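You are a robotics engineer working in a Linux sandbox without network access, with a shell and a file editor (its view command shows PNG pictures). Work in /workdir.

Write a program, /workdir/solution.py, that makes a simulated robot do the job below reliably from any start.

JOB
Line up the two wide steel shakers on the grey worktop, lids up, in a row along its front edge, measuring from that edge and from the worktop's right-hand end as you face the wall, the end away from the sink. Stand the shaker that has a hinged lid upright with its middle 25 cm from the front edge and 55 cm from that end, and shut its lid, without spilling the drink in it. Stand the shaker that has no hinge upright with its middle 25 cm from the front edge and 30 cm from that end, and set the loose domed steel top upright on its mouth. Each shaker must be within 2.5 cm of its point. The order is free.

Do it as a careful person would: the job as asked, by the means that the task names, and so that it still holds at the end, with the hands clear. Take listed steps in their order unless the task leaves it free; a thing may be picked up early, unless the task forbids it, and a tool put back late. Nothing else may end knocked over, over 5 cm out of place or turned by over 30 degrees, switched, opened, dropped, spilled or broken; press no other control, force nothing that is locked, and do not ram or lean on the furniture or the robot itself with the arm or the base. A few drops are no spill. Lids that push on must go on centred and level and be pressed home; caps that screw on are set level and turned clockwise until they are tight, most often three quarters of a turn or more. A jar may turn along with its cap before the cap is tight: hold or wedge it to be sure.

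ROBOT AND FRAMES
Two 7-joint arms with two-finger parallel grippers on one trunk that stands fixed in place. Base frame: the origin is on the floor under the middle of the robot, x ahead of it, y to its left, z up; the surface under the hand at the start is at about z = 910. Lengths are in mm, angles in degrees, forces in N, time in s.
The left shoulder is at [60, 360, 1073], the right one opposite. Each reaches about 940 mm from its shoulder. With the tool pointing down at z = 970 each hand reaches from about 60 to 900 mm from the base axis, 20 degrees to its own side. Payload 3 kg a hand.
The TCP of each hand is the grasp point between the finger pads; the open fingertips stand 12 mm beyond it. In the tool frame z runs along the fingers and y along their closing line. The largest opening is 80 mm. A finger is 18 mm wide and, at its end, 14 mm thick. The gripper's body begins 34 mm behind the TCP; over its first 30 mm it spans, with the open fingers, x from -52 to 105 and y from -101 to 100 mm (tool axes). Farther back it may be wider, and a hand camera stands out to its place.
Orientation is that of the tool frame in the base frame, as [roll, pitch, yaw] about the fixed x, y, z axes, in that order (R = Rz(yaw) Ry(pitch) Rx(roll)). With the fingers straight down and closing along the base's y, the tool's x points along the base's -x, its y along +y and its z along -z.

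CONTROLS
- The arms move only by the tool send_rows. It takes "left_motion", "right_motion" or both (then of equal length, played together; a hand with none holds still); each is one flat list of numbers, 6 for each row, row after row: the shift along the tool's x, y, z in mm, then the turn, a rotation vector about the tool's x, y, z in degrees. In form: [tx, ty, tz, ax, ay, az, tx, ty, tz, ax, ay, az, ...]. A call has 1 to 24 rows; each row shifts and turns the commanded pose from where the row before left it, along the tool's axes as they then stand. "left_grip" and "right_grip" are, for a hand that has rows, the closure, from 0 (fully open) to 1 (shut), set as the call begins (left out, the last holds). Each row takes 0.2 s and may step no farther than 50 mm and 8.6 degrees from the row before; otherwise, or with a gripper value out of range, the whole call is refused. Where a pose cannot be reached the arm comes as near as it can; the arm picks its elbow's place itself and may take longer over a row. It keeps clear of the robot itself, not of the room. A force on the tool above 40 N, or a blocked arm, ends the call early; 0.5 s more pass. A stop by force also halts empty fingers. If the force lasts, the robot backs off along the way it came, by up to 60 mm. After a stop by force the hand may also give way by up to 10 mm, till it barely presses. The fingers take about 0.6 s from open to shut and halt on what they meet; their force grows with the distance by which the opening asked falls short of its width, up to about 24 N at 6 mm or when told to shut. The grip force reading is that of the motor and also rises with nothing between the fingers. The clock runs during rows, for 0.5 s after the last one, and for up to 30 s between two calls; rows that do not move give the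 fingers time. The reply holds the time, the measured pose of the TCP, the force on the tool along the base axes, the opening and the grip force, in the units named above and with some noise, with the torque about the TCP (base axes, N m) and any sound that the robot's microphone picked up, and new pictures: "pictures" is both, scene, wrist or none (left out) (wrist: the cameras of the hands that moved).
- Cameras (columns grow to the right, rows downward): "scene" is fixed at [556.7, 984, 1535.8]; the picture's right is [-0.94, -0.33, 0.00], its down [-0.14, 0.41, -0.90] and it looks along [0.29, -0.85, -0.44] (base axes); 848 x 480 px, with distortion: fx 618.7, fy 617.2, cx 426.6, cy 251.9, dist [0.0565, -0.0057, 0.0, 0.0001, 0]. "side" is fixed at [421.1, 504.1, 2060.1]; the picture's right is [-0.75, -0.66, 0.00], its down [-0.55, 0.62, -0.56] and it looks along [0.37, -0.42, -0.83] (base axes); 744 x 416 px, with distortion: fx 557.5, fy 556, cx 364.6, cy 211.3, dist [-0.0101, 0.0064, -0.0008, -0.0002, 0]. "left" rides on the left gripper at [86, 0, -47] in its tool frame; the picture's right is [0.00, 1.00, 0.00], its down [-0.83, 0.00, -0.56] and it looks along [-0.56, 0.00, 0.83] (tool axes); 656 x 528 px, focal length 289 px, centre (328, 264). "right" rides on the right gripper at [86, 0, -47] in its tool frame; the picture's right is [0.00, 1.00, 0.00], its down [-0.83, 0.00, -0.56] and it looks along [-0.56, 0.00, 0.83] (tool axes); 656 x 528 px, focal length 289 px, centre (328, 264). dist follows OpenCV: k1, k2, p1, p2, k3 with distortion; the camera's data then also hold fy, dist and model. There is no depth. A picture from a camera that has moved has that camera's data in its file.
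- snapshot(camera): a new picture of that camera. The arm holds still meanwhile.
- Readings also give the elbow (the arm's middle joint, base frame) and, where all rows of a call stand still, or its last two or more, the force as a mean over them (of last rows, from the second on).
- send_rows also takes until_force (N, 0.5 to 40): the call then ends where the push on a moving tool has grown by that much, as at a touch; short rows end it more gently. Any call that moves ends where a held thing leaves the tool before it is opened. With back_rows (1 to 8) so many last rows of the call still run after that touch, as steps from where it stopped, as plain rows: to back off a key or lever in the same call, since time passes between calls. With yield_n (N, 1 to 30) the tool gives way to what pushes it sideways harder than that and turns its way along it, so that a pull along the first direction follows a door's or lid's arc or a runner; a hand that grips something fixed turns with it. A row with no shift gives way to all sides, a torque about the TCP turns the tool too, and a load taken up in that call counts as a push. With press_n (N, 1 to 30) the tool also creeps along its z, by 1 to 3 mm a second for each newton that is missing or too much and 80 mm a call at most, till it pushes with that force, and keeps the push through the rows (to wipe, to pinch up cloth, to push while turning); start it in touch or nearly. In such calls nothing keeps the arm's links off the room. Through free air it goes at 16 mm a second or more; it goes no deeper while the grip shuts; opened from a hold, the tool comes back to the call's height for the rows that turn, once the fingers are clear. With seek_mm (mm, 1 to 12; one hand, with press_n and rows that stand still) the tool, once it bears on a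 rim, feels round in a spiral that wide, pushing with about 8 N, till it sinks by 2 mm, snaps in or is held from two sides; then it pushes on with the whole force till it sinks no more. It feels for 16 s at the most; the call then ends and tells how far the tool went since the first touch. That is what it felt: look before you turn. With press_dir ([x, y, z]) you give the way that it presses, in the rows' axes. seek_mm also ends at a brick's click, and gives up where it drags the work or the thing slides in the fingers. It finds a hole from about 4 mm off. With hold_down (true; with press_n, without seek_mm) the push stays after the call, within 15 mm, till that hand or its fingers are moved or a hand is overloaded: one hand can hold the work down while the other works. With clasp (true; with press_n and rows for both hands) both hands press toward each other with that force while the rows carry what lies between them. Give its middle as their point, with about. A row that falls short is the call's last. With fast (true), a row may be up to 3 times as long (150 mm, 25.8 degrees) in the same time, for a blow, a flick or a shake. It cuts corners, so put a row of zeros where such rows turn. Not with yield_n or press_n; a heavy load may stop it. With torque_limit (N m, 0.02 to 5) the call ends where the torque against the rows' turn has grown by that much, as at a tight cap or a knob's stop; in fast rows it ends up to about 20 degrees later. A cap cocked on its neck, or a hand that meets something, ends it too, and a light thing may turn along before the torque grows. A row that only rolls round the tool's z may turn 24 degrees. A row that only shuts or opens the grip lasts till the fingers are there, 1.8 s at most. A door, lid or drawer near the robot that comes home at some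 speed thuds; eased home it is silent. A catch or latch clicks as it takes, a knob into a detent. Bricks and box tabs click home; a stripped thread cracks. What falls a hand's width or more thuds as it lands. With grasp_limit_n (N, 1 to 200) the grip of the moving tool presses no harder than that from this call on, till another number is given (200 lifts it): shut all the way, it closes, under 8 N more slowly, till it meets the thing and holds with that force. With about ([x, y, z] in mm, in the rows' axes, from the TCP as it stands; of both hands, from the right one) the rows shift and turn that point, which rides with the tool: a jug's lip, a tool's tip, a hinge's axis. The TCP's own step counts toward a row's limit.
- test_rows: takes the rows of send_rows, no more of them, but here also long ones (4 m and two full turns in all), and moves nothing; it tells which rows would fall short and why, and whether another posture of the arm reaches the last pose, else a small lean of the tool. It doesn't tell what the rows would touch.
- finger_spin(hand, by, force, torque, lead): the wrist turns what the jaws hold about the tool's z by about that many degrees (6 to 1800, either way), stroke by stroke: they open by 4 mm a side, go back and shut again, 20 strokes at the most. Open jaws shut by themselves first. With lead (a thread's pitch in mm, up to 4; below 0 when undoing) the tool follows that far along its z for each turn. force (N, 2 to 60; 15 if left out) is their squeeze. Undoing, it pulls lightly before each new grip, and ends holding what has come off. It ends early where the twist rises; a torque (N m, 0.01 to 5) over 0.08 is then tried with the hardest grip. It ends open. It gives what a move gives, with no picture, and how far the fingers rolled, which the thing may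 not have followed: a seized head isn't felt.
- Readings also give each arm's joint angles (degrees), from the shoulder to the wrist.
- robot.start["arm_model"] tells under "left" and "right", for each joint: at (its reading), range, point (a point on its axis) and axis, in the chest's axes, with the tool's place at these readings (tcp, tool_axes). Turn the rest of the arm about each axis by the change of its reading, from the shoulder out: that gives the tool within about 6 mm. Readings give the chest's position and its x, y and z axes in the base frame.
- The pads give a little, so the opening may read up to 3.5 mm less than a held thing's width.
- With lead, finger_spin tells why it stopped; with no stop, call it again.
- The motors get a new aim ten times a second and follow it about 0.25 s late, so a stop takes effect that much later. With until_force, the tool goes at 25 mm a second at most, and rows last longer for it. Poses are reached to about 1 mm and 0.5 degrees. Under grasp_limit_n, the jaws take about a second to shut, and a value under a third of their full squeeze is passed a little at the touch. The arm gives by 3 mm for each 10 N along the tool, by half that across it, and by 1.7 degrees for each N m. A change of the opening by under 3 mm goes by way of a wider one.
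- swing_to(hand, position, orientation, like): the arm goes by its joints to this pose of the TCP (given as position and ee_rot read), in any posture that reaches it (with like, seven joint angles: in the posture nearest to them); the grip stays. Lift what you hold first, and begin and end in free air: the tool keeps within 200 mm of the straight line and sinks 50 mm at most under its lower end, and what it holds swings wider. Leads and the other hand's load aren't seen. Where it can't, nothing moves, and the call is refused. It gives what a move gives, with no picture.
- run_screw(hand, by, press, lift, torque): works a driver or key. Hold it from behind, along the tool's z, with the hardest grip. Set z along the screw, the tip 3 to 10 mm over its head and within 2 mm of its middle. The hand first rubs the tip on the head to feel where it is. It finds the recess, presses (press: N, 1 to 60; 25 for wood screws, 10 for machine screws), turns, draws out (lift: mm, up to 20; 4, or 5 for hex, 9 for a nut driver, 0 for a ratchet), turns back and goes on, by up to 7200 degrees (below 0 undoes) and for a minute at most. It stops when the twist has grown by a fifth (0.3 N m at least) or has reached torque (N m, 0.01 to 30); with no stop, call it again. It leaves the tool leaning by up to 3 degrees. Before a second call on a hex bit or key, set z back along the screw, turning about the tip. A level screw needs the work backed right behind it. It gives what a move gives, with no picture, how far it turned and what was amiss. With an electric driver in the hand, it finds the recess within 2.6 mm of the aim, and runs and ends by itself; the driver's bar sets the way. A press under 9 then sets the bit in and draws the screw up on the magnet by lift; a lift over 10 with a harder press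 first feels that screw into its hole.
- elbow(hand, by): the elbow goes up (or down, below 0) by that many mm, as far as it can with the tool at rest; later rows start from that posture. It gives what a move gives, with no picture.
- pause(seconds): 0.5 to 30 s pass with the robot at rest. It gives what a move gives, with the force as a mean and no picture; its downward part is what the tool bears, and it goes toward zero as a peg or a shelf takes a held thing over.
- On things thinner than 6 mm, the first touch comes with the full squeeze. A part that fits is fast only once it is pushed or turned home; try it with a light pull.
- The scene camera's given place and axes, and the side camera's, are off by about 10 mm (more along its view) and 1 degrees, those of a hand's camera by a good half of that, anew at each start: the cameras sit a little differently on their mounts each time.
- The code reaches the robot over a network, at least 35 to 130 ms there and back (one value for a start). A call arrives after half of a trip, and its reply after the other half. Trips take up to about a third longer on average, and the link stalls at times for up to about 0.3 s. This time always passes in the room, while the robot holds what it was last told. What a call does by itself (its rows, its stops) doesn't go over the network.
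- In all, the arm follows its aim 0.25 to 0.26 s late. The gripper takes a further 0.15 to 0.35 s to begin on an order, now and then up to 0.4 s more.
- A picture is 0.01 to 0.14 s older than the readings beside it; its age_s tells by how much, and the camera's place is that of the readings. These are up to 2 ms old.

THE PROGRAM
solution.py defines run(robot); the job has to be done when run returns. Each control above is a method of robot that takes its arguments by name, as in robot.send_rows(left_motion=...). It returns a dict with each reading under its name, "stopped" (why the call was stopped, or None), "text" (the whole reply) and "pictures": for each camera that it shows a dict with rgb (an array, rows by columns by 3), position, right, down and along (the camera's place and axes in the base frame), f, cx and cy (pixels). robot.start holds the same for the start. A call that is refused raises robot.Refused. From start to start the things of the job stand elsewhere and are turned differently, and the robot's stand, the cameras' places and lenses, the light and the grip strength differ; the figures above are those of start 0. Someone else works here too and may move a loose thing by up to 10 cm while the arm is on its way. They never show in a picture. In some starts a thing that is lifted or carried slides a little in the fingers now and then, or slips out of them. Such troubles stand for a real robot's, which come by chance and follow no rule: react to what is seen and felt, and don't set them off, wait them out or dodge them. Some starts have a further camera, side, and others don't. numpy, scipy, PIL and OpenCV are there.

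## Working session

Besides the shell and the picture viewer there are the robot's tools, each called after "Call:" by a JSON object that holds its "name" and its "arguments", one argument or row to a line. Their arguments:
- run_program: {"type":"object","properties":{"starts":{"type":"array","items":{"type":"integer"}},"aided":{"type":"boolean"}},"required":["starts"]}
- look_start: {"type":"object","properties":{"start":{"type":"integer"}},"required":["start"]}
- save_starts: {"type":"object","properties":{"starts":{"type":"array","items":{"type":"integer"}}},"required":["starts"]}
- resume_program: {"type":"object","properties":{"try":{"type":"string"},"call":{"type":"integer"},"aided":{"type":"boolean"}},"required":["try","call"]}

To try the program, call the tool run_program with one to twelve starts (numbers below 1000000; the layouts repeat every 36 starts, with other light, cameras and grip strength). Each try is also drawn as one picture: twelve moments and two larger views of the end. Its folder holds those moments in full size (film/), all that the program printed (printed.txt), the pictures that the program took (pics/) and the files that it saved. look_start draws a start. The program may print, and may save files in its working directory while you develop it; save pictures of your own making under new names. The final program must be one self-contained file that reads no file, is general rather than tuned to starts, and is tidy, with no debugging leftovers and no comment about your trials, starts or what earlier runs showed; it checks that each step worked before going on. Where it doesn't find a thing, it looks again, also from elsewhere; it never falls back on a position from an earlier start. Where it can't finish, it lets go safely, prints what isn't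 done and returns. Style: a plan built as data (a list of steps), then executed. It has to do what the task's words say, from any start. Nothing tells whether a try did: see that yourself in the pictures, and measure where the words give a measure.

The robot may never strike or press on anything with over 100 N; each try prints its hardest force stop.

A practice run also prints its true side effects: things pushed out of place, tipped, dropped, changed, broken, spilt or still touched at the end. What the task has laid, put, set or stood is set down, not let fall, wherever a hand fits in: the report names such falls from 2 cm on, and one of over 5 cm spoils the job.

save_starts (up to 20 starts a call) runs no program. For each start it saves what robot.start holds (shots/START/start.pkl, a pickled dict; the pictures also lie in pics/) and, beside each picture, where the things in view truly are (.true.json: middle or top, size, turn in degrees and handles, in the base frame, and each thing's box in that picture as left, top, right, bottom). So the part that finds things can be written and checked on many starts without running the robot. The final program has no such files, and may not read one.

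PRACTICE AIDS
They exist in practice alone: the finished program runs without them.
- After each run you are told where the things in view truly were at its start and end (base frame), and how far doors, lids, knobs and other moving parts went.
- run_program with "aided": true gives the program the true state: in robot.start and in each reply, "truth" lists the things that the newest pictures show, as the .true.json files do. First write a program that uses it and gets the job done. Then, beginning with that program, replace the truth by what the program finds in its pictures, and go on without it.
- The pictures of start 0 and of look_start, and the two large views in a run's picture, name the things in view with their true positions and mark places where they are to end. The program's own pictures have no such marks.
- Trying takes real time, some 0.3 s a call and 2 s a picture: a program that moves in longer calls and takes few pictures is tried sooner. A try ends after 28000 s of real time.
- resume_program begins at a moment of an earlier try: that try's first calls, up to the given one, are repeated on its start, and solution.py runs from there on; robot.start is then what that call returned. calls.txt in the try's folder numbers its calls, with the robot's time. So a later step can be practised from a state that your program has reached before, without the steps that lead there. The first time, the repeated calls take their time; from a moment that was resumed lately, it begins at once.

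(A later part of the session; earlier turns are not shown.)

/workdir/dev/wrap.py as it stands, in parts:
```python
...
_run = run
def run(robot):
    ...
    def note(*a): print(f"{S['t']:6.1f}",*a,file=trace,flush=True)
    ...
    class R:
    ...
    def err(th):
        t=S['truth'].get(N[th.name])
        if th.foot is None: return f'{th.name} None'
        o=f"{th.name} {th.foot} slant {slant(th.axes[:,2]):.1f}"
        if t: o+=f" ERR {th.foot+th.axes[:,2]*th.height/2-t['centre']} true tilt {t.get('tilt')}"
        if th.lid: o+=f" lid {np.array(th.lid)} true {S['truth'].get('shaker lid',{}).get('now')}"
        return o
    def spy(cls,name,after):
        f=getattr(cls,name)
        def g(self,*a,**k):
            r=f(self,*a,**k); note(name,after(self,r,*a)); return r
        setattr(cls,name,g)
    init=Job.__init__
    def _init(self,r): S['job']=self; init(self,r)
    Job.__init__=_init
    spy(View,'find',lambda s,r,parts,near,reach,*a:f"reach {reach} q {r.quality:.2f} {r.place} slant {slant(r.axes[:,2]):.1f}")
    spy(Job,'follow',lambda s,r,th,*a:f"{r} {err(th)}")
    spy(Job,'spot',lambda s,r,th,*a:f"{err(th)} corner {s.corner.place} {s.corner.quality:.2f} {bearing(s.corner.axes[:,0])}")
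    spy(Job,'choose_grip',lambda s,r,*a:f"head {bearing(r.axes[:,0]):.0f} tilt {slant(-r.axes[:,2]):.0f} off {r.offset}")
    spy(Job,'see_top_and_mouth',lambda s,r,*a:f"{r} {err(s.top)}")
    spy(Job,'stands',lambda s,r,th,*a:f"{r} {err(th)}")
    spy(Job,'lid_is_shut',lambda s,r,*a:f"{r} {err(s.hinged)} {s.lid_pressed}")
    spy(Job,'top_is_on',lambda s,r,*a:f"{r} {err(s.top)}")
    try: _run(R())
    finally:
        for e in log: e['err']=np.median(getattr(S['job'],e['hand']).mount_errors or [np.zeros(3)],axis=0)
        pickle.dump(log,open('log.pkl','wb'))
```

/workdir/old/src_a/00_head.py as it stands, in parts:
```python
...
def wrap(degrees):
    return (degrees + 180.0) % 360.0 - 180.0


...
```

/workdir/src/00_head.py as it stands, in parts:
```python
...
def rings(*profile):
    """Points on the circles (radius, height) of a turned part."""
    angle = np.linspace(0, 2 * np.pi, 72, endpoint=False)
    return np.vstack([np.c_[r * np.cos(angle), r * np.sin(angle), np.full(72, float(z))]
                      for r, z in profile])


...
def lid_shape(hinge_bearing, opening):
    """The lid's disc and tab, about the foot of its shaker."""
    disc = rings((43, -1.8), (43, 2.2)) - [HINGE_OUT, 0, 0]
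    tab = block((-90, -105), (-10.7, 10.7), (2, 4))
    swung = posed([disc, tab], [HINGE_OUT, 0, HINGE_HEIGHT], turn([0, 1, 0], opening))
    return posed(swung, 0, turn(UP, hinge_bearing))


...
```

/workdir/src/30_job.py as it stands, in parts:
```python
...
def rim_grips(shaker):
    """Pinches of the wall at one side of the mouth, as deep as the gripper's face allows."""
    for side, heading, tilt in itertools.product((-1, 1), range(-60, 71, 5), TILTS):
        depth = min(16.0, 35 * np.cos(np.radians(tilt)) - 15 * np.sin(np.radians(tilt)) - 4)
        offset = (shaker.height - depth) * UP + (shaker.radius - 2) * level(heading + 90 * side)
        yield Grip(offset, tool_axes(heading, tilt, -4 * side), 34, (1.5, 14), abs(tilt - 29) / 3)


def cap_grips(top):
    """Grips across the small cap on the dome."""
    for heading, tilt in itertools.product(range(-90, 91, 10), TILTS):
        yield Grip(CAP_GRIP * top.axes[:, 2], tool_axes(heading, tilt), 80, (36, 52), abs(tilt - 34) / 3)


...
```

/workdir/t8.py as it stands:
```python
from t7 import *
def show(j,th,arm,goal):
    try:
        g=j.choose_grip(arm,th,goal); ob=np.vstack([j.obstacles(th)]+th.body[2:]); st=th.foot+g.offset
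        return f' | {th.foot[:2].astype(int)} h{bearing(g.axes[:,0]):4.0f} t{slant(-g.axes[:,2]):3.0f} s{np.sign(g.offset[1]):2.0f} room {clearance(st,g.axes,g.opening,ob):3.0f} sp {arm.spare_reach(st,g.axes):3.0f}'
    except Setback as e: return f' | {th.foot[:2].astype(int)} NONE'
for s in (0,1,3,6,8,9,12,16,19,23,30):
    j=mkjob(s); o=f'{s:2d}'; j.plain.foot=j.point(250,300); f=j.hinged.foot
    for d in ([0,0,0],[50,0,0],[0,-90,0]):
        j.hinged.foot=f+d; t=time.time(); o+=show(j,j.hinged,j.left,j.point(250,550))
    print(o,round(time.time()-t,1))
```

```bash
cd /workdir && python3 - <<'E'
s=open('src/30_job.py').read()
s=s.replace("abs(tilt - 29) / 3)","((tilt - 29) / 8.5) ** 2)").replace("abs(tilt - 34) / 3)","((tilt - 34) / 7) ** 2)")
open('src/30_job.py','w').write(s)
s=open('src/00_head.py').read()
s=s.replace("rings((43, -1.8), (43, 2.2))","rings((43, -1.8), (43, 2.2), (33, -1.8), (20, -1.8))")
open('src/00_head.py','w').write(s)
s=open('dev/wrap.py').read()
s=s.replace("    spy(Job,'stands',lambda s,r,th,*a:f\"{r} {err(th)}\")\n    spy(Job,'lid_is_shut',lambda s,r,*a:f\"{r} {err(s.hinged)} {s.lid_pressed}\")\n    spy(Job,'top_is_on',lambda s,r,*a:f\"{r} {err(s.top)}\")\n","    spy(Job,'follow_lid',lambda s,r,*a:f\"{r} {err(s.hinged)} {s.lid_pressed}\")\n")
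s=s.replace("    try: _run(R())","    _p=print\n    globals()['print']=lambda *a,**k:_p(*a,**k) if k else (_p(*a),note('PRINT',*a))\n    try: _run(R())")
open('dev/wrap.py','w').write(s)
E
python3 t8.py; cat > mk.sh <<'E'
cd /workdir; cat src/0* src/1* src/2* src/3* $1 > solution.py; python3 -c "import ast;ast.parse(open('solution.py').read())"; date
E
sh mk.sh dev/wrap.py
```

```text
 0 | [867 150] h  16 t 48 s-1 room   9 sp  38 | [917 150] h   9 t 55 s-1 room   7 sp  13 | [867  60] h   9 t 55 s-1 room   7 sp  21 1.1
 1 | [875 200] h  22 t 41 s-1 room   9 sp  25 | [925 200] h   9 t 55 s-1 room   7 sp  21 | [875 110] h  16 t 48 s-1 room   9 sp  14 1.4
 3 | [927 250] h  16 t 48 s-1 room   9 sp  13 | [977 250] h  -2 t 62 s-1 room   0 sp   4 | [927 160] h   9 t 55 s-1 room   7 sp   7 0.7
 6 | [904 143] h  14 t 55 s-1 room  10 sp  12 | [954 143] NONE | [904  53] h  -2 t 62 s-1 room   0 sp  12 0.7
 8 | [811 200] h  22 t 41 s-1 room   9 sp  84 | [861 200] h  22 t 41 s-1 room   9 sp  38 | [811 110] h  22 t 41 s-1 room   9 sp  48 1.8
 9 | [926 200] h   9 t 55 s-1 room   7 sp  20 | [976 200] NONE | [926 110] h  -1 t 55 s-1 room   0 sp   7 0.5
12 | [943 250] h   9 t 55 s-1 room   7 sp  17 | [993 250] NONE | [943 160] h  -1 t 55 s-1 room   0 sp   8 0.6
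16 | [936 256] h  19 t 55 s-1 room   2 sp   7 | [986 256] NONE | [936 166] NONE 0.7
19 | [938 150] h  -1 t 55 s-1 room   0 sp   9 | [988 150] NONE | [938  60] NONE 0.3
23 | [915 203] h  14 t 55 s-1 room   8 sp  22 | [965 203] h  -2 t 62 s-1 room   0 sp   6 | [915 113] h   4 t 55 s-1 room   0 sp  10 0.8
30 | [930 157] h   8 t 62 s-1 room   0 sp  11 | [980 157] NONE | [930  67] NONE 0.4
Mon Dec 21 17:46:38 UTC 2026
```

Call:
{"name": "run_program", "arguments": {
  "starts": [19,16,30,4,1,5,40,41],
  "aided": true
}}

```text
start 19: the program ran to its end; ended at 175 s after 81 calls; force stops 0; side effects: none; picture: runs/012_start19/film.png
truly, at the start (base frame, mm): steel shaker middle [938.0, 150.0, 993.0], turned 0.0 degrees; right back bar worktop top [888.0, -33.0, 910.0], turned -90.0 degrees; shaker lid middle [938.0, 221.0, 1122.0], turned to 115.2 degrees (shut 0.0, open 120.0); cocktail shaker middle [839.0, -133.0, 981.0], turned -32.0 degrees; shaker top middle [835.0, -382.0, 956.0], turned -174.0 degrees
truly, at the end (base frame, mm): steel shaker middle [828.0, 5.0, 993.0], turned -9.0 degrees; right back bar worktop top [888.0, -33.0, 910.0], turned -90.0 degrees; shaker lid middle [827.0, 4.0, 1080.0], turned to -0.0 degrees (shut 0.0, open 120.0); cocktail shaker middle [824.0, -248.0, 981.0], turned -32.0 degrees; shaker top middle [823.0, -248.0, 1088.0], turned -174.0 degrees
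truly, parts that move: shaker lid turns from 0 (shut) to 120 (open) degrees: 115.2 at the start, -0 to 116.1 on the way, -0 at the end; spray bottle trigger turns from 0 (shut) to 20 (open) degrees: -0 at the start, -0 to -0 on the way, -0 at the end

start 16: the program ran to its end; ended at 391 s after 222 calls; force stops 0; side effects: shaker tipped; spilled 132 ml or g; something was spilt; picture: runs/012_start16/film.png
truly, at the start (base frame, mm): steel shaker middle [936.0, 256.0, 993.0], turned 16.0 degrees; right back bar worktop top [838.0, 67.0, 910.0], turned -90.0 degrees; shaker lid middle [916.0, 324.0, 1122.0], turned to 115.2 degrees (shut 0.0, open 120.0); cocktail shaker middle [770.0, -20.0, 981.0], turned 0.0 degrees; shaker top middle [797.0, -261.0, 956.0], turned -148.0 degrees
truly, at the end (base frame, mm): steel shaker middle [760.0, 103.0, 948.0], turned 62.0 degrees; right back bar worktop top [838.0, 67.0, 910.0], turned -90.0 degrees; shaker lid middle [613.0, 99.0, 953.0], turned to 114.6 degrees (shut 0.0, open 120.0); cocktail shaker middle [778.0, -147.0, 981.0], turned -1.0 degrees; shaker top middle [797.0, -261.0, 956.0], turned -148.0 degrees
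truly, parts that move: shaker lid turns from 0 (shut) to 120 (open) degrees: 115.2 at the start, 114.6 to 120 on the way, 114.6 at the end; spray bottle trigger turns from 0 (shut) to 20 (open) degrees: -0 at the start, -0 to -0 on the way, -0 at the end
stand the hinged shaker on its point: the hinged shaker is not where it was
Not done: find the worktop's corner and the three things
Not done: have the domed top out of the plain shaker's way
Not done: stand the plain shaker on its point
Not done: stand the hinged shaker on its point
Not done: shut the hinged lid
Not done: set the domed top on the plain shaker
Not done: see that it all still holds

start 30: the program ran to its end; ended at 247 s after 117 calls; force stops 0; side effects: none; picture: runs/012_start30/film.png
truly, at the start (base frame, mm): steel shaker middle [930.0, 157.0, 993.0], turned 14.0 degrees; right back bar worktop top [888.0, -33.0, 910.0], turned -90.0 degrees; shaker lid middle [913.0, 226.0, 1122.0], turned to 115.2 degrees (shut 0.0, open 120.0); cocktail shaker middle [795.0, -138.0, 981.0], turned 175.0 degrees; shaker top middle [814.0, -361.0, 956.0], turned -97.0 degrees
truly, at the end (base frame, mm): steel shaker middle [826.0, 8.0, 993.0], turned 8.0 degrees; right back bar worktop top [888.0, -33.0, 910.0], turned -90.0 degrees; shaker lid middle [827.0, 6.0, 1080.0], turned to -0.0 degrees (shut 0.0, open 120.0); cocktail shaker middle [827.0, -245.0, 981.0], turned 175.0 degrees; shaker top middle [827.0, -244.0, 1088.0], turned -97.0 degrees
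truly, parts that move: shaker lid turns from 0 (shut) to 120 (open) degrees: 115.2 at the start, -0 to 117.4 on the way, -0 at the end; spray bottle trigger turns from 0 (shut) to 20 (open) degrees: -0 at the start, -0 to -0 on the way, -0 at the end

start 4: the program ran to its end; ended at 252 s after 115 calls; force stops 0; side effects: none; picture: runs/012_start4/film.png
truly, at the start (base frame, mm): steel shaker middle [862.0, 200.0, 993.0], turned 0.0 degrees; right back bar worktop top [838.0, 17.0, 910.0], turned -90.0 degrees; shaker lid middle [862.0, 271.0, 1122.0], turned to 115.2 degrees (shut 0.0, open 120.0); cocktail shaker middle [747.0, -74.0, 981.0], turned -88.0 degrees; shaker top middle [746.0, -361.0, 956.0], turned -89.0 degrees
truly, at the end (base frame, mm): steel shaker middle [773.0, 60.0, 993.0], turned -2.0 degrees; right back bar worktop top [838.0, 17.0, 910.0], turned -90.0 degrees; shaker lid middle [773.0, 58.0, 1080.0], turned to -0.0 degrees (shut 0.0, open 120.0); cocktail shaker middle [776.0, -187.0, 981.0], turned -84.0 degrees; shaker top middle [775.0, -187.0, 1088.0], turned -88.0 degrees
truly, parts that move: shaker lid turns from 0 (shut) to 120 (open) degrees: 115.2 at the start, -0 to 115.6 on the way, -0 at the end; spray bottle trigger turns from 0 (shut) to 20 (open) degrees: -0 at the start, -0 to -0 on the way, -0 at the end
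set the domed top on the plain shaker: the fingers don't hold the domed top

start 1: the program ran to its end; ended at 562 s after 259 calls; force stops 0; side effects: none; picture: runs/012_start1/film.png
truly, at the start (base frame, mm): steel shaker middle [875.0, 200.0, 993.0], turned 0.0 degrees; right back bar worktop top [838.0, 17.0, 910.0], turned -90.0 degrees; shaker lid middle [875.0, 271.0, 1122.0], turned to 115.2 degrees (shut 0.0, open 120.0); cocktail shaker middle [729.0, -86.0, 981.0], turned -100.0 degrees; shaker top middle [738.0, -345.0, 956.0], turned 103.0 degrees; brandy bottle middle [975.0, 204.0, 1551.0], turned -87.0 degrees
truly, at the end (base frame, mm): steel shaker middle [783.0, 50.0, 993.0], turned -2.0 degrees; right back bar worktop top [838.0, 17.0, 910.0], turned -90.0 degrees; shaker lid middle [783.0, 49.0, 1080.0], turned to -0.0 degrees (shut 0.0, open 120.0); cocktail shaker middle [781.0, -196.0, 981.0], turned -102.0 degrees; shaker top middle [780.0, -195.0, 1088.0], turned 99.0 degrees
truly, parts that move: shaker lid turns from 0 (shut) to 120 (open) degrees: 115.2 at the start, -0 to 115.6 on the way, -0 at the end; spray bottle trigger turns from 0 (shut) to 20 (open) degrees: -0 at the start, -0 to -0 on the way, -0 at the end
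stand the plain shaker on its point: the plain shaker is no longer under the hand
Not done: set the domed top on the plain shaker
Not done: see that it all still holds

start 5: the program ran to its end; ended at 386 s after 197 calls; force stops 0; side effects: none; picture: runs/012_start5/film.png
truly, at the start (base frame, mm): steel shaker middle [880.0, 269.0, 993.0], turned 0.0 degrees; right back bar worktop top [888.0, 67.0, 910.0], turned -90.0 degrees; shaker lid middle [880.0, 340.0, 1122.0], turned to 115.2 degrees (shut 0.0, open 120.0); cocktail shaker middle [808.0, -18.0, 981.0], turned -59.0 degrees; shaker top middle [804.0, -280.0, 956.0], turned 99.0 degrees
truly, at the end (base frame, mm): steel shaker middle [835.0, 100.0, 993.0], turned -8.0 degrees; right back bar worktop top [888.0, 67.0, 910.0], turned -90.0 degrees; shaker lid middle [834.0, 99.0, 1080.0], turned to -0.0 degrees (shut 0.0, open 120.0); cocktail shaker middle [828.0, -149.0, 981.0], turned -56.0 degrees; shaker top middle [828.0, -149.0, 1088.0], turned 99.0 degrees
truly, parts that move: shaker lid turns from 0 (shut) to 120 (open) degrees: 115.2 at the start, -0 to 116.1 on the way, -0 at the end; spray bottle trigger turns from 0 (shut) to 20 (open) degrees: -0 at the start, -0 to -0 on the way, -0 at the end
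Not done: set the domed top on the plain shaker
Not done: see that it all still holds

start 40: the program ran to its end; ended at 216 s after 103 calls; force stops 0; side effects: none; picture: runs/012_start40/film.png
truly, at the start (base frame, mm): steel shaker middle [862.0, 200.0, 993.0], turned 0.0 degrees; right back bar worktop top [838.0, 17.0, 910.0], turned -90.0 degrees; shaker lid middle [862.0, 271.0, 1122.0], turned to 115.2 degrees (shut 0.0, open 120.0); cocktail shaker middle [747.0, -74.0, 981.0], turned -88.0 degrees; shaker top middle [746.0, -361.0, 956.0], turned -89.0 degrees
truly, at the end (base frame, mm): steel shaker middle [781.0, 51.0, 993.0], turned -3.0 degrees; right back bar worktop top [838.0, 17.0, 910.0], turned -90.0 degrees; shaker lid middle [781.0, 49.0, 1080.0], turned to -0.0 degrees (shut 0.0, open 120.0); cocktail shaker middle [780.0, -194.0, 981.0], turned -84.0 degrees; shaker top middle [779.0, -193.0, 1088.0], turned -89.0 degrees
truly, parts that move: shaker lid turns from 0 (shut) to 120 (open) degrees: 115.2 at the start, -0 to 120 on the way, -0 at the end; spray bottle trigger turns from 0 (shut) to 20 (open) degrees: -0 at the start, -0 to -0 on the way, -0 at the end
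shut the hinged lid: the left hand was stopped in row 7 (left hand): the force on the tool changed by as much as was asked; the commanded pose now lies on the row's line, as far along as the tool got

start 41: the program ran to its end; ended at 177 s after 81 calls; force stops 0; side effects: none; picture: runs/012_start41/film.png
truly, at the start (base frame, mm): steel shaker middle [880.0, 269.0, 993.0], turned 0.0 degrees; right back bar worktop top [888.0, 67.0, 910.0], turned -90.0 degrees; shaker lid middle [880.0, 340.0, 1122.0], turned to 115.2 degrees (shut 0.0, open 120.0); cocktail shaker middle [808.0, -18.0, 981.0], turned -59.0 degrees; shaker top middle [804.0, -280.0, 956.0], turned 99.0 degrees
truly, at the end (base frame, mm): steel shaker middle [831.0, 100.0, 993.0], turned -2.0 degrees; right back bar worktop top [888.0, 67.0, 910.0], turned -90.0 degrees; shaker lid middle [831.0, 99.0, 1080.0], turned to -0.0 degrees (shut 0.0, open 120.0); cocktail shaker middle [827.0, -148.0, 981.0], turned -56.0 degrees; shaker top middle [827.0, -147.0, 1088.0], turned 99.0 degrees
truly, parts that move: shaker lid turns from 0 (shut) to 120 (open) degrees: 115.2 at the start, -0 to 115.5 on the way, -0 at the end; spray bottle trigger turns from 0 (shut) to 20 (open) degrees: -0 at the start, -0 to -0 on the way, -0 at the end
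```

```bash
cd /workdir; cat > tr.sh <<'E'
# tr.sh run from to
grep -v ' find ' runs/$1/trace.txt | awk -v a=$2 -v b=$3 '$1>=a && $1<=b' | grep -v ' pic ' | sed 's/the force on the tool changed.*the/FORCE/; s/  */ /g' | cut -c1-190
E
sh tr.sh 012_start16 60 112
```

```text
 62.5 move r 15 [787.5, -182.1, 1045.9] [-175. -27. 13.] F [-0.5, 0.2, -2.1] T [-0.08, -0.01, 0.0] w 5.3 
 64.2 move r 7 [787.4, -182.6, 1036.2] [-175. -27. 13.] F [0.1, 0.2, -1.1] T [-0.07, -0.03, -0.01] w 4.7 stopped in row 5 (right hand): FORCE 
 66.2 set_opening r 5 [787.4, -182.5, 1036.2] [-175. -27. 13.] F [0.8, 0.3, 0.0] T [-0.02, 0.02, -0.01] w 34.2 
 68.7 move r 9 [786.1, -184.1, 1219.8] [-175. -27. 13.] F [0.8, -0.6, 0.3] T [0.0, 0.01, -0.04] w 34.2 
 70.1 move r 4 [753.1, -257.9, 1218.8] [-180. -34. -0.] F [-0.7, 0.6, 0.1] T [0.01, 0.0, 0.0] w 79.6 
 70.1 follow True domed top [ 797.1 -259.1 910. ] slant 0.0 ERR [0.1 1.9 0.2] true tilt 0
 71.9 move r 4 [732.5, -145.5, 1220.9] [180. -34. 0.] F [-0.7, -0.2, 0.2] T [0.03, -0.01, -0.01] w 79.6 
 71.9 follow True plain shaker [ 779.6 -145.5 910. ] slant 0.0 ERR [1.6 1.5 0. ] true tilt 0
 74.5 move r 9 [557.8, -400.5, 1269.1] [-180. -34. -0.] F [-0.3, 0.2, 0.4] T [-0.01, 0.0, 0.02] w 79.6 
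 77.4 move l 11 [886.4, 257.4, 1220.6] [-180. -34. 0.] F [0.1, 0.3, 0.9] T [0.02, -0.02, 0.02] w 79.7 
 77.4 follow True hinged shaker [934.5 254.8 910. ] slant 0.0 ERR [-1.5 -1.2 -0.5] true tilt 0
 77.4 follow_lid True hinged shaker [934.5 254.8 910. ] slant 0.0 ERR [-1.5 -1.2 -0.5] true tilt 0 lid [105. 114.] true 115.2 False
 77.4 choose_grip head 19 tilt 55 off [ 17.4 -37.2 161.2]
 83.3 move l 6 [913.1, 224.0, 1218.7] [-173. -54. 19.] F [0.7, 0.4, 0.0] T [0.01, 0.01, 0.01] w 33.6 
 85.7 move l 3 [925.8, 221.7, 1179.4] [-173. -55. 19.] F [0.7, 0.5, 0.1] T [-0.03, -0.02, 0.0] w 33.6 
 85.7 follow True hinged shaker [934.7 254.9 910. ] slant 0.0 ERR [-1.3 -1.1 -0.5] true tilt 0 lid [105. 114.] true 115.2
 88.5 move l 3 [939.1, 220.3, 1138.5] [-173. -55. 19.] F [-1.0, -1.2, 0.5] T [-0.02, 0.0, -0.01] w 33.6 
 88.5 follow True hinged shaker [935.2 255.2 910. ] slant 0.0 ERR [-0.8 -0.8 -0.5] true tilt 0 lid [105. 114.] true 115.2
 91.2 move l 3 [951.0, 216.3, 1098.6] [-174. -55. 20.] F [0.1, -1.1, 0.0] T [-0.08, 0.01, -0.03] w 33.6 
 91.2 follow True hinged shaker [935.9 255.5 910. ] slant 0.0 ERR [-0.1 -0.5 -0.5] true tilt 0 lid [105. 114.] true 115.2
 93.4 move l 5 [953.7, 219.0, 1071.9] [-173. -55. 20.] F [0.2, 0.4, 1.0] T [-0.01, 0.01, 0.0] w 33.6 
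 95.6 set_opening l 5 [953.8, 219.0, 1071.7] [-174. -55. 20.] F [0.0, -0.1, 0.7] T [-0.1, 0.0, -0.04] w 5.8 
 97.0 move l 4 [953.8, 218.4, 1081.9] [-173. -55. 20.] F [-0.7, -0.2, -3.7] T [-0.19, -0.06, 0.0] w 5.8 
 102.4 move l 24 [793.2, 69.5, 1080.8] [-173. -55. 19.] F [1.0, 0.0, 0.4] T [-0.01, 0.01, 0.01] w 2.4 
 103.2 move l 1 [793.3, 69.6, 1080.9] [-173. -55. 20.] F [-0.1, -0.2, 0.6] T [-0.06, -0.03, 0.02] w 2.4 
 104.3 move l 7 [792.9, 69.1, 1080.7] [-173. -55. 20.] F [0.4, -0.4, -0.6] T [-0.01, -0.02, 0.01] w 2.4 stopped in row 2 (left hand): FORCE c 
 106.4 set_opening l 5 [792.7, 69.1, 1080.8] [-173. -55. 20.] F [-0.5, 0.1, 0.7] T [0.01, -0.02, 0.01] w 33.6 
 108.4 move l 7 [791.5, 70.2, 1219.7] [-173. -55. 20.] F [0.1, 0.5, -1.1] T [0.0, 0.0, -0.03] w 33.6 
 110.2 move l 6 [729.9, 106.3, 1220.3] [-180. -34. 0.] F [-0.2, 1.2, 0.1] T [0.0, -0.02, 0.0] w 80.1 
 110.2 follow False hinged shaker [774.7 106.5 910. ] slant 0.0 ERR [14.7 3.5 44.5] true tilt 87 lid [105. 114.] true 114.6
 110.2 follow False hinged shaker [774.7 106.5 910. ] slant 0.0 ERR [14.7 3.5 44.5] true tilt 87 lid [105. 114.] true 114.6
```

View /workdir/runs/012_start16/film.png

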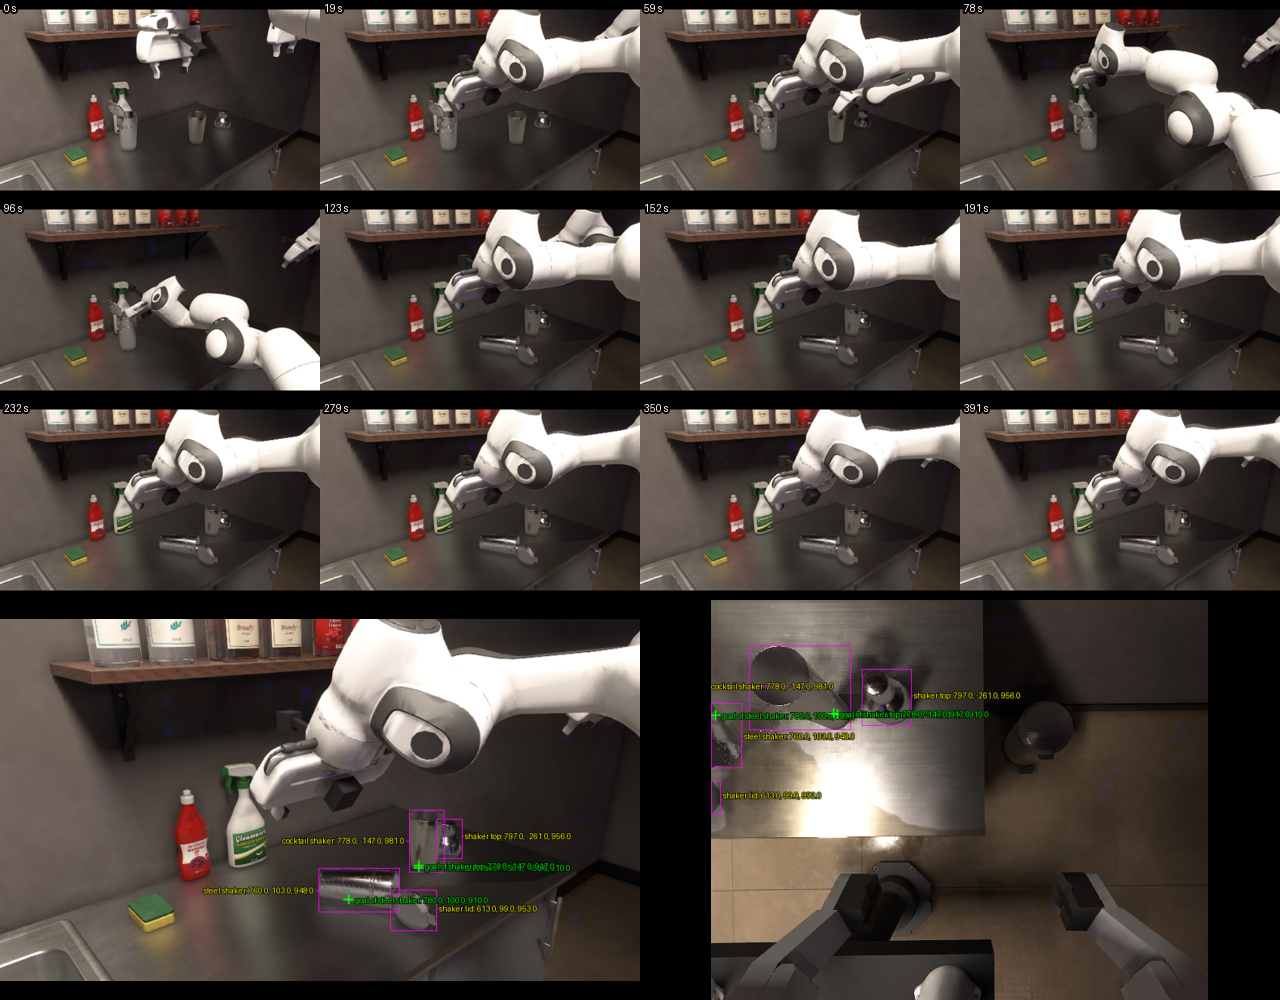

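```bash
cd /workdir; wc -l src/*; cat src/00_head.py src/10_vision.py
```

```text
  136 src/00_head.py
  182 src/10_vision.py
  147 src/20_arm.py
  407 src/30_job.py
  872 total
"""Line up two steel shakers on the worktop, shut the hinged lid and set the loose top on.

The shakers are wider than the jaws, so each is pinched by its rim. Things are found by matching
the outlines of their known shapes in the pictures of the hand cameras.
Lengths are in mm, angles in degrees and forces in N, in the robot's base frame unless noted.
"""
import itertools
from collections import Counter, namedtuple
from functools import partial

import cv2
import numpy as np
from scipy import ndimage
from scipy.spatial.transform import Rotation

WORKTOP_Z = 910.0
UP = np.array([0.0, 0.0, 1.0])
UPRIGHT = np.eye(3)


class Setback(Exception):
    """An action could not go on as planned."""


# ---------------------------------------------------------------------------- geometry

def turn(axis, degrees):
    return Rotation.from_rotvec(np.radians(degrees) * np.asarray(axis, float)).as_matrix()


def righting(axis):
    """The least turn that brings this direction upright."""
    pivot = np.cross(axis, UP)
    return turn(pivot / (np.linalg.norm(pivot) + 1e-12), slant(axis))


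def slant(axis):
    return np.degrees(np.arccos(np.clip(axis[2], -1, 1)))


def level(degrees):
    """The level unit vector with this bearing."""
    return np.array([np.cos(np.radians(degrees)), np.sin(np.radians(degrees)), 0.0])


def bearing(vector):
    return np.degrees(np.arctan2(vector[1], vector[0]))


def at_height(point, z):
    return np.array([point[0], point[1], z])


def gap(a, b):
    """The level distance between points."""
    return np.linalg.norm(np.asarray(a)[..., :2] - np.asarray(b)[..., :2], axis=-1)


def spread(reach, step):
    """Evenly spaced offsets to both sides of zero."""
    count = int(np.ceil(reach / step))
    return np.arange(-count, count + 1) * float(step)


# ---------------------------------------------------------------------------- shapes
# A shape is a list of convex parts, each a cloud of points.

def rings(*profile):
    """Points on the circles (radius, height) of a turned part."""
    angle = np.linspace(0, 2 * np.pi, 72, endpoint=False)
    return np.vstack([np.c_[r * np.cos(angle), r * np.sin(angle), np.full(72, float(z))]
                      for r, z in profile])


def block(xs, ys, zs):
    return np.array(list(itertools.product(xs, ys, zs)), float)


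def posed(parts, place, axes=UPRIGHT):
    return [part @ axes.T + place for part in parts]


PLAIN_SHAPE = [rings((41.2, 142)), rings((29.3, 0), (30.8, 3), (35.4, 53), (39.2, 99), (41.2, 142))]
HINGED_SHAPE = [rings((43.1, 165)), rings((32, 0), (33.5, 4), (37.5, 60), (42.2, 118), (43.1, 165))]
TOP_SHAPE = [rings((22, 61), (22, 87), (20.8, 90.5), (10, 92.5)),
             rings((39.3, 0), (42.5, 10), (42.5, 19), (38.4, 30), (33, 40), (21.5, 54))]
HINGE_OUT, HINGE_HEIGHT = 48.0, 168.0
SPIGOT = 10.0


def lid_shape(hinge_bearing, opening):
    """The lid's disc and tab, about the foot of its shaker."""
    disc = rings((43, -1.8), (43, 2.2), (33, -1.8), (20, -1.8)) - [HINGE_OUT, 0, 0]
    tab = block((-90, -105), (-10.7, 10.7), (2, 4))
    swung = posed([disc, tab], [HINGE_OUT, 0, HINGE_HEIGHT], turn([0, 1, 0], opening))
    return posed(swung, 0, turn(UP, hinge_bearing))


def finger_shape(opening, margin=0.0):
    """Pads, backs and shank faces of both fingers, in tool axes; with a margin, all that they hide."""
    if margin:
        parts = [block((-9 - margin, 9 + margin), (-margin, 15 + margin), (-7 - margin, 10 + margin)),
                 np.vstack([block((-9, 9 + margin), (8 - margin, 16 + margin), (-6,)),
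                            block((-11, 11 + margin), (9 - margin, 26 + margin), (-23,))]),
                 block((-11, 11 + margin), (-margin, 26 + margin), (-22, -36))]
    else:
        parts = [block((-8.7, 8.7), (0.3, 9.5), (-6.3, 9.5)),
                 block((-8.7, 8.7), (9.5, 14.8), (-6.3, 9.5)),
                 np.vstack([block((9,), (8.5, 16), (-6.5,)), block((10.4,), (20, 26), (-23.4,))])]
    return [(part + [0, opening / 2, 0]) * [1, side, 1] for side in (-1, 1) for part in parts]


# The gripper's face, its body, the camera and the wrist, in tool axes.
HAND_SHAPE = [block((-17, 17), (-102, 102), (-34, -52)), block((-28, 28), (-102, 102), (-50, -100)),
              block((30, 108), (-22, 22), (-32, -78)), block((-52, 52), (-52, 52), (-62, -150)),
              block((-65, 65), (-65, 65), (-150, -270))]


class Thing:
    """A thing of the job, with the pose of the middle of its foot as last seen."""

    def __init__(self, name, shape):
        self.name, self.shape = name, shape
        self.height = max(part[:, 2].max() for part in shape)
        self.radius = max(part[:, 0].max() for part in shape)
        self.foot, self.axes = None, UPRIGHT
        self.lid = None
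        self.fresh = False

    @property
    def parts(self):
        return self.shape + (lid_shape(*self.lid) if self.lid else [])

    @property
    def body(self):
        return posed(self.parts, self.foot, self.axes)


# ---------------------------------------------------------------------------- seeing

Match = namedtuple("Match", "quality place axes")
SEEN = 0.42


class View:
    """A hand camera's picture with its edges."""

    def __init__(self, picture, eye_error=0.0):
        self.eye = np.array(picture["position"], float) - eye_error
        self.axes = np.array([picture[key] for key in ("right", "down", "along")], float)
        self.focal = float(picture["f"])
        self.centre = np.array([picture["cx"], picture["cy"]], float) - 0.5
        rgb = np.asarray(picture["rgb"], np.float32)
        self.colour = np.log(cv2.GaussianBlur(rgb, (0, 0), 0.8) + 12)
        grey = self.colour.mean(axis=2)
        gx, gy = (cv2.Scharr(grey, cv2.CV_32F, *order) / 32 for order in ((1, 0), (0, 1)))
        self.slope = np.dstack([gx, gy])
        xx, yy, xy = (cv2.GaussianBlur(a * b, (0, 0), 1.2) for a, b in ((gx, gx), (gy, gy), (gx, gy)))
        self.noise = float(np.sqrt(np.median(xx + yy))) + 1e-4
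        strength = xx + yy + (3 * self.noise) ** 2
        self.grain = np.dstack([(xx - yy) / strength, 2 * xy / strength])
        self.clear = np.zeros(grey.shape, np.uint8)
        self.clear[3:-3, 3:-3] = 1

    def project(self, points):
        local = (points - self.eye) @ self.axes.T
        return self.focal * local[..., :2] / np.maximum(local[..., 2:], 5.0) + self.centre

    def hide(self, parts):
        """Leave out what lies behind these parts."""
        for part in parts:
            cv2.fillConvexPoly(self.clear, cv2.convexHull(self.project(part).astype(np.int32)), 0)

    def pixels(self, uv):
        """Rows and columns of picture points, and which of them are in clear sight."""
        rows = np.clip(np.rint(uv[..., 1]), 0, self.clear.shape[0] - 1).astype(int)
        columns = np.clip(np.rint(uv[..., 0]), 0, self.clear.shape[1] - 1).astype(int)
        return rows, columns, self.clear[rows, columns]

    def outline(self, parts, count=48):
        """Points on the unhidden outlines of the parts, and their normals in the picture."""
        points, normals, nearer = [], [], []
        for part in sorted(parts, key=lambda cloud: np.linalg.norm(cloud.mean(axis=0) - self.eye)):
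            uv = self.project(part)
            loop = cv2.convexHull(uv.astype(np.float32), returnPoints=False).ravel()
            loop = np.r_[loop, loop[0]]
            sides = np.diff(uv[loop], axis=0)
            lengths = np.linalg.norm(sides, axis=1) + 1e-9
            outward = np.c_[sides[:, 1], -sides[:, 0]] / lengths[:, None]
            run = np.r_[0, np.cumsum(lengths)]
            samples = count if len(part) > 8 else count // 3
            spots = (np.arange(samples) + 0.5) * run[-1] / samples
            i = np.searchsorted(run, spots) - 1
            share = ((spots - run[i]) / lengths[i])[:, None]
            found = (1 - share) * part[loop[i]] + share * part[loop[i + 1]]
            shown = np.ones(samples, bool)
            for cover, reach in nearer:
                shown &= (self.project(found) @ cover.T - reach).max(axis=1) > 2.0
            points.append(found[shown])
            normals.append(outward[i][shown])
            nearer.append((outward, (outward * uv[loop[:-1]]).sum(axis=1)))
        return np.vstack(points), np.vstack(normals)

    def agreement(self, points, normals):
        """How well the picture's edges run along an outline, and the share of it in sight."""
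        rows, columns, clear = self.pixels(self.project(points))
        double = np.c_[normals[:, 0] ** 2 - normals[:, 1] ** 2, 2 * normals[:, 0] * normals[:, 1]]
        along = (self.grain[rows, columns] * double).sum(axis=-1)
        return (along * clear).mean(axis=-1), clear.mean(axis=-1)

    def match(self, parts):
        score, seen = self.agreement(*self.outline(parts))
        return score / max(seen, 0.5)

    def sweep(self, parts, xs, ys, cell):
        """The agreement and the share in sight for parts shifted to each place of a level grid."""
        score, seen = np.zeros((2, len(xs), len(ys)))
        for i, j in itertools.product(range(0, len(xs), cell), range(0, len(ys), cell)):
            x, y = np.meshgrid(xs[i:i + cell], ys[j:j + cell], indexing="ij")
            shifts = np.dstack([x, y, np.zeros_like(x)])
            middle = shifts.mean(axis=(0, 1))
            points, normals = self.outline(posed(parts, middle))
            score[i:i + cell, j:j + cell], seen[i:i + cell, j:j + cell] = self.agreement(
                points + (shifts - middle)[:, :, None], normals)
        return score, seen

    def edge_offsets(self, points, normals, reach):
        """How far along each normal the nearest good edge lies, in pixels, and its weight."""
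        steps = spread(reach + 2, 0.25)
        uv = self.project(points)
        line = (uv[:, None] + steps[:, None] * normals[:, None]).astype(np.float32)
        slope = cv2.remap(self.slope, line[..., 0], line[..., 1], cv2.INTER_LINEAR)
        across = ndimage.gaussian_filter1d(np.abs((slope * normals[:, None]).sum(axis=-1)), 3.5, axis=1)
        peak = (across == ndimage.maximum_filter1d(across, 3, axis=1)) & (np.abs(steps) <= reach)
        quality = peak * across / (across + 3 * self.noise)
        best = (quality * np.exp(-0.5 * (steps / reach) ** 2)).argmax(axis=1)
        return steps[best], quality[np.arange(len(best)), best] * self.pixels(uv)[2]

    def fit(self, parts, place, axes, shifts, pivots=()):
        """Refine a pose by shifts along, and turns about, the given directions."""
        for reach in (5.0, 4.0, 3.0, 2.0, 2.0):
            points, normals = self.outline(posed(parts, place, axes), 120)
            offsets, trust = self.edge_offsets(points, normals, reach)
            moves = list(shifts) + [np.radians(np.cross(pivot, points - place)) for pivot in pivots]
            uv = self.project(points)
            effect = np.array([((self.project(points + move) - uv) * normals).sum(axis=1) for move in moves])
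            change = np.zeros(len(moves))
            for _ in range(5):
                weight = trust / (1 + ((offsets - change @ effect) / (reach / 3)) ** 2)
                change = np.linalg.solve((effect * weight) @ effect.T + 0.05 * np.eye(len(moves)),
                                         (effect * weight) @ offsets)
            place = place + change[:len(shifts)] @ shifts
            for pivot, angle in zip(pivots, change[len(shifts):]):
                axes = turn(pivot, angle) @ axes
        return Match(self.match(posed(parts, place, axes)), place, axes)

    def find(self, parts, near, reach, rises=(0,), stances=(UPRIGHT,), pivots=()):
        """The best match within a level reach of a place, over the given rises and stances."""
        distance = np.linalg.norm(np.vstack(posed(parts, near, stances[0])) - self.eye, axis=1).min()
        xs, ys = (c + spread(reach, 3 * max(distance, 70) / self.focal) for c in near[:2])
        best = Match(-1, near, stances[0])
        for rise, axes in itertools.product(rises, stances):
            score, seen = self.sweep(posed(parts, (near[2] + rise) * UP, axes), xs, ys, 17)
            score /= np.maximum(seen, 0.5)
            i, j = np.unravel_index(score.argmax(), score.shape)
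            if score[i, j] > best.quality:
                best = Match(score[i, j], np.array([xs[i], ys[j], near[2] + rise]), axes)
        return self.fit(parts, best.place, best.axes, np.eye(3)[:3 if len(rises) > 1 else 2], pivots)


def match_map(views, parts, xs, ys):
    """For each place of a level grid, how well all views together show the parts there."""
    total, sight = 0.0, 0.0
    for view in views:
        score, seen = view.sweep(parts, xs, ys, 10)
        total = total + ndimage.maximum_filter(score, 3)
        sight = sight + seen
    return total / (sight + 0.5)


def find_raised_lid(view, foot):
    """The bearing of the hinge and how far the lid stands open, or None if no raised lid shows."""
    def match(pose):
        return view.match(posed(lid_shape(*pose), foot))

    rough = sorted(itertools.product(range(-180, 180, 5), (50, 62, 74, 86, 100, 108, 114, 120)), key=match)
    best = max(((hinge + a, min(opening + b, 120)) for hinge, opening in rough[-3:]
                for a in spread(3, 1.5) for b in spread(6, 2)), key=match)
    return best if match(best) > SEEN else None


def find_corner(views):
    """The worktop's front right corner, with axes that point inward, leftward and up."""
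    depth, width = np.arange(380, 1000, 2.0), np.arange(-800, 300, 2.0)
    best = Match(-1, None, None)
    for heading in spread(8, 0.5):
        grid = depth[:, None, None] * level(heading) + width[:, None] * level(heading + 90) + WORKTOP_Z * UP
        steps, sight = np.zeros((2, 2, len(depth), len(width)), np.float32)
        for view in views:
            uv = view.project(grid).astype(np.float32)
            flat = cv2.remap(view.colour, uv[..., 0], uv[..., 1], cv2.INTER_LINEAR)
            clear = ndimage.minimum_filter(view.pixels(uv)[2], 9)
            for axis in (0, 1):
                kernel = np.array([[1, 1, 1, 0, -1, -1, -1]], np.float32) / 3
                change = cv2.filter2D(flat, -1, kernel if axis else kernel.T)
                size = np.hypot(change.mean(axis=2), 2 * (change[..., 0] - change[..., 2]))
                steps[axis] += clear * size / (size + 0.2)
                sight[axis] += clear
        legs = []
        for axis, count in ((0, 201), (1, 121)):
            leg, seen = (ndimage.uniform_filter1d(a[axis], count, 1 - axis, mode="constant", origin=-(count // 2))
                         for a in (steps, sight))
            legs.append(leg / np.maximum(seen, 0.8))
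        score = np.sqrt(np.maximum(legs[0] * legs[1], 0))
        i, j = np.unravel_index(score.argmax(), score.shape)
        if score[i, j] > best.quality:
            best = Match(score[i, j], grid[i, j], turn(UP, heading))
    return best
```

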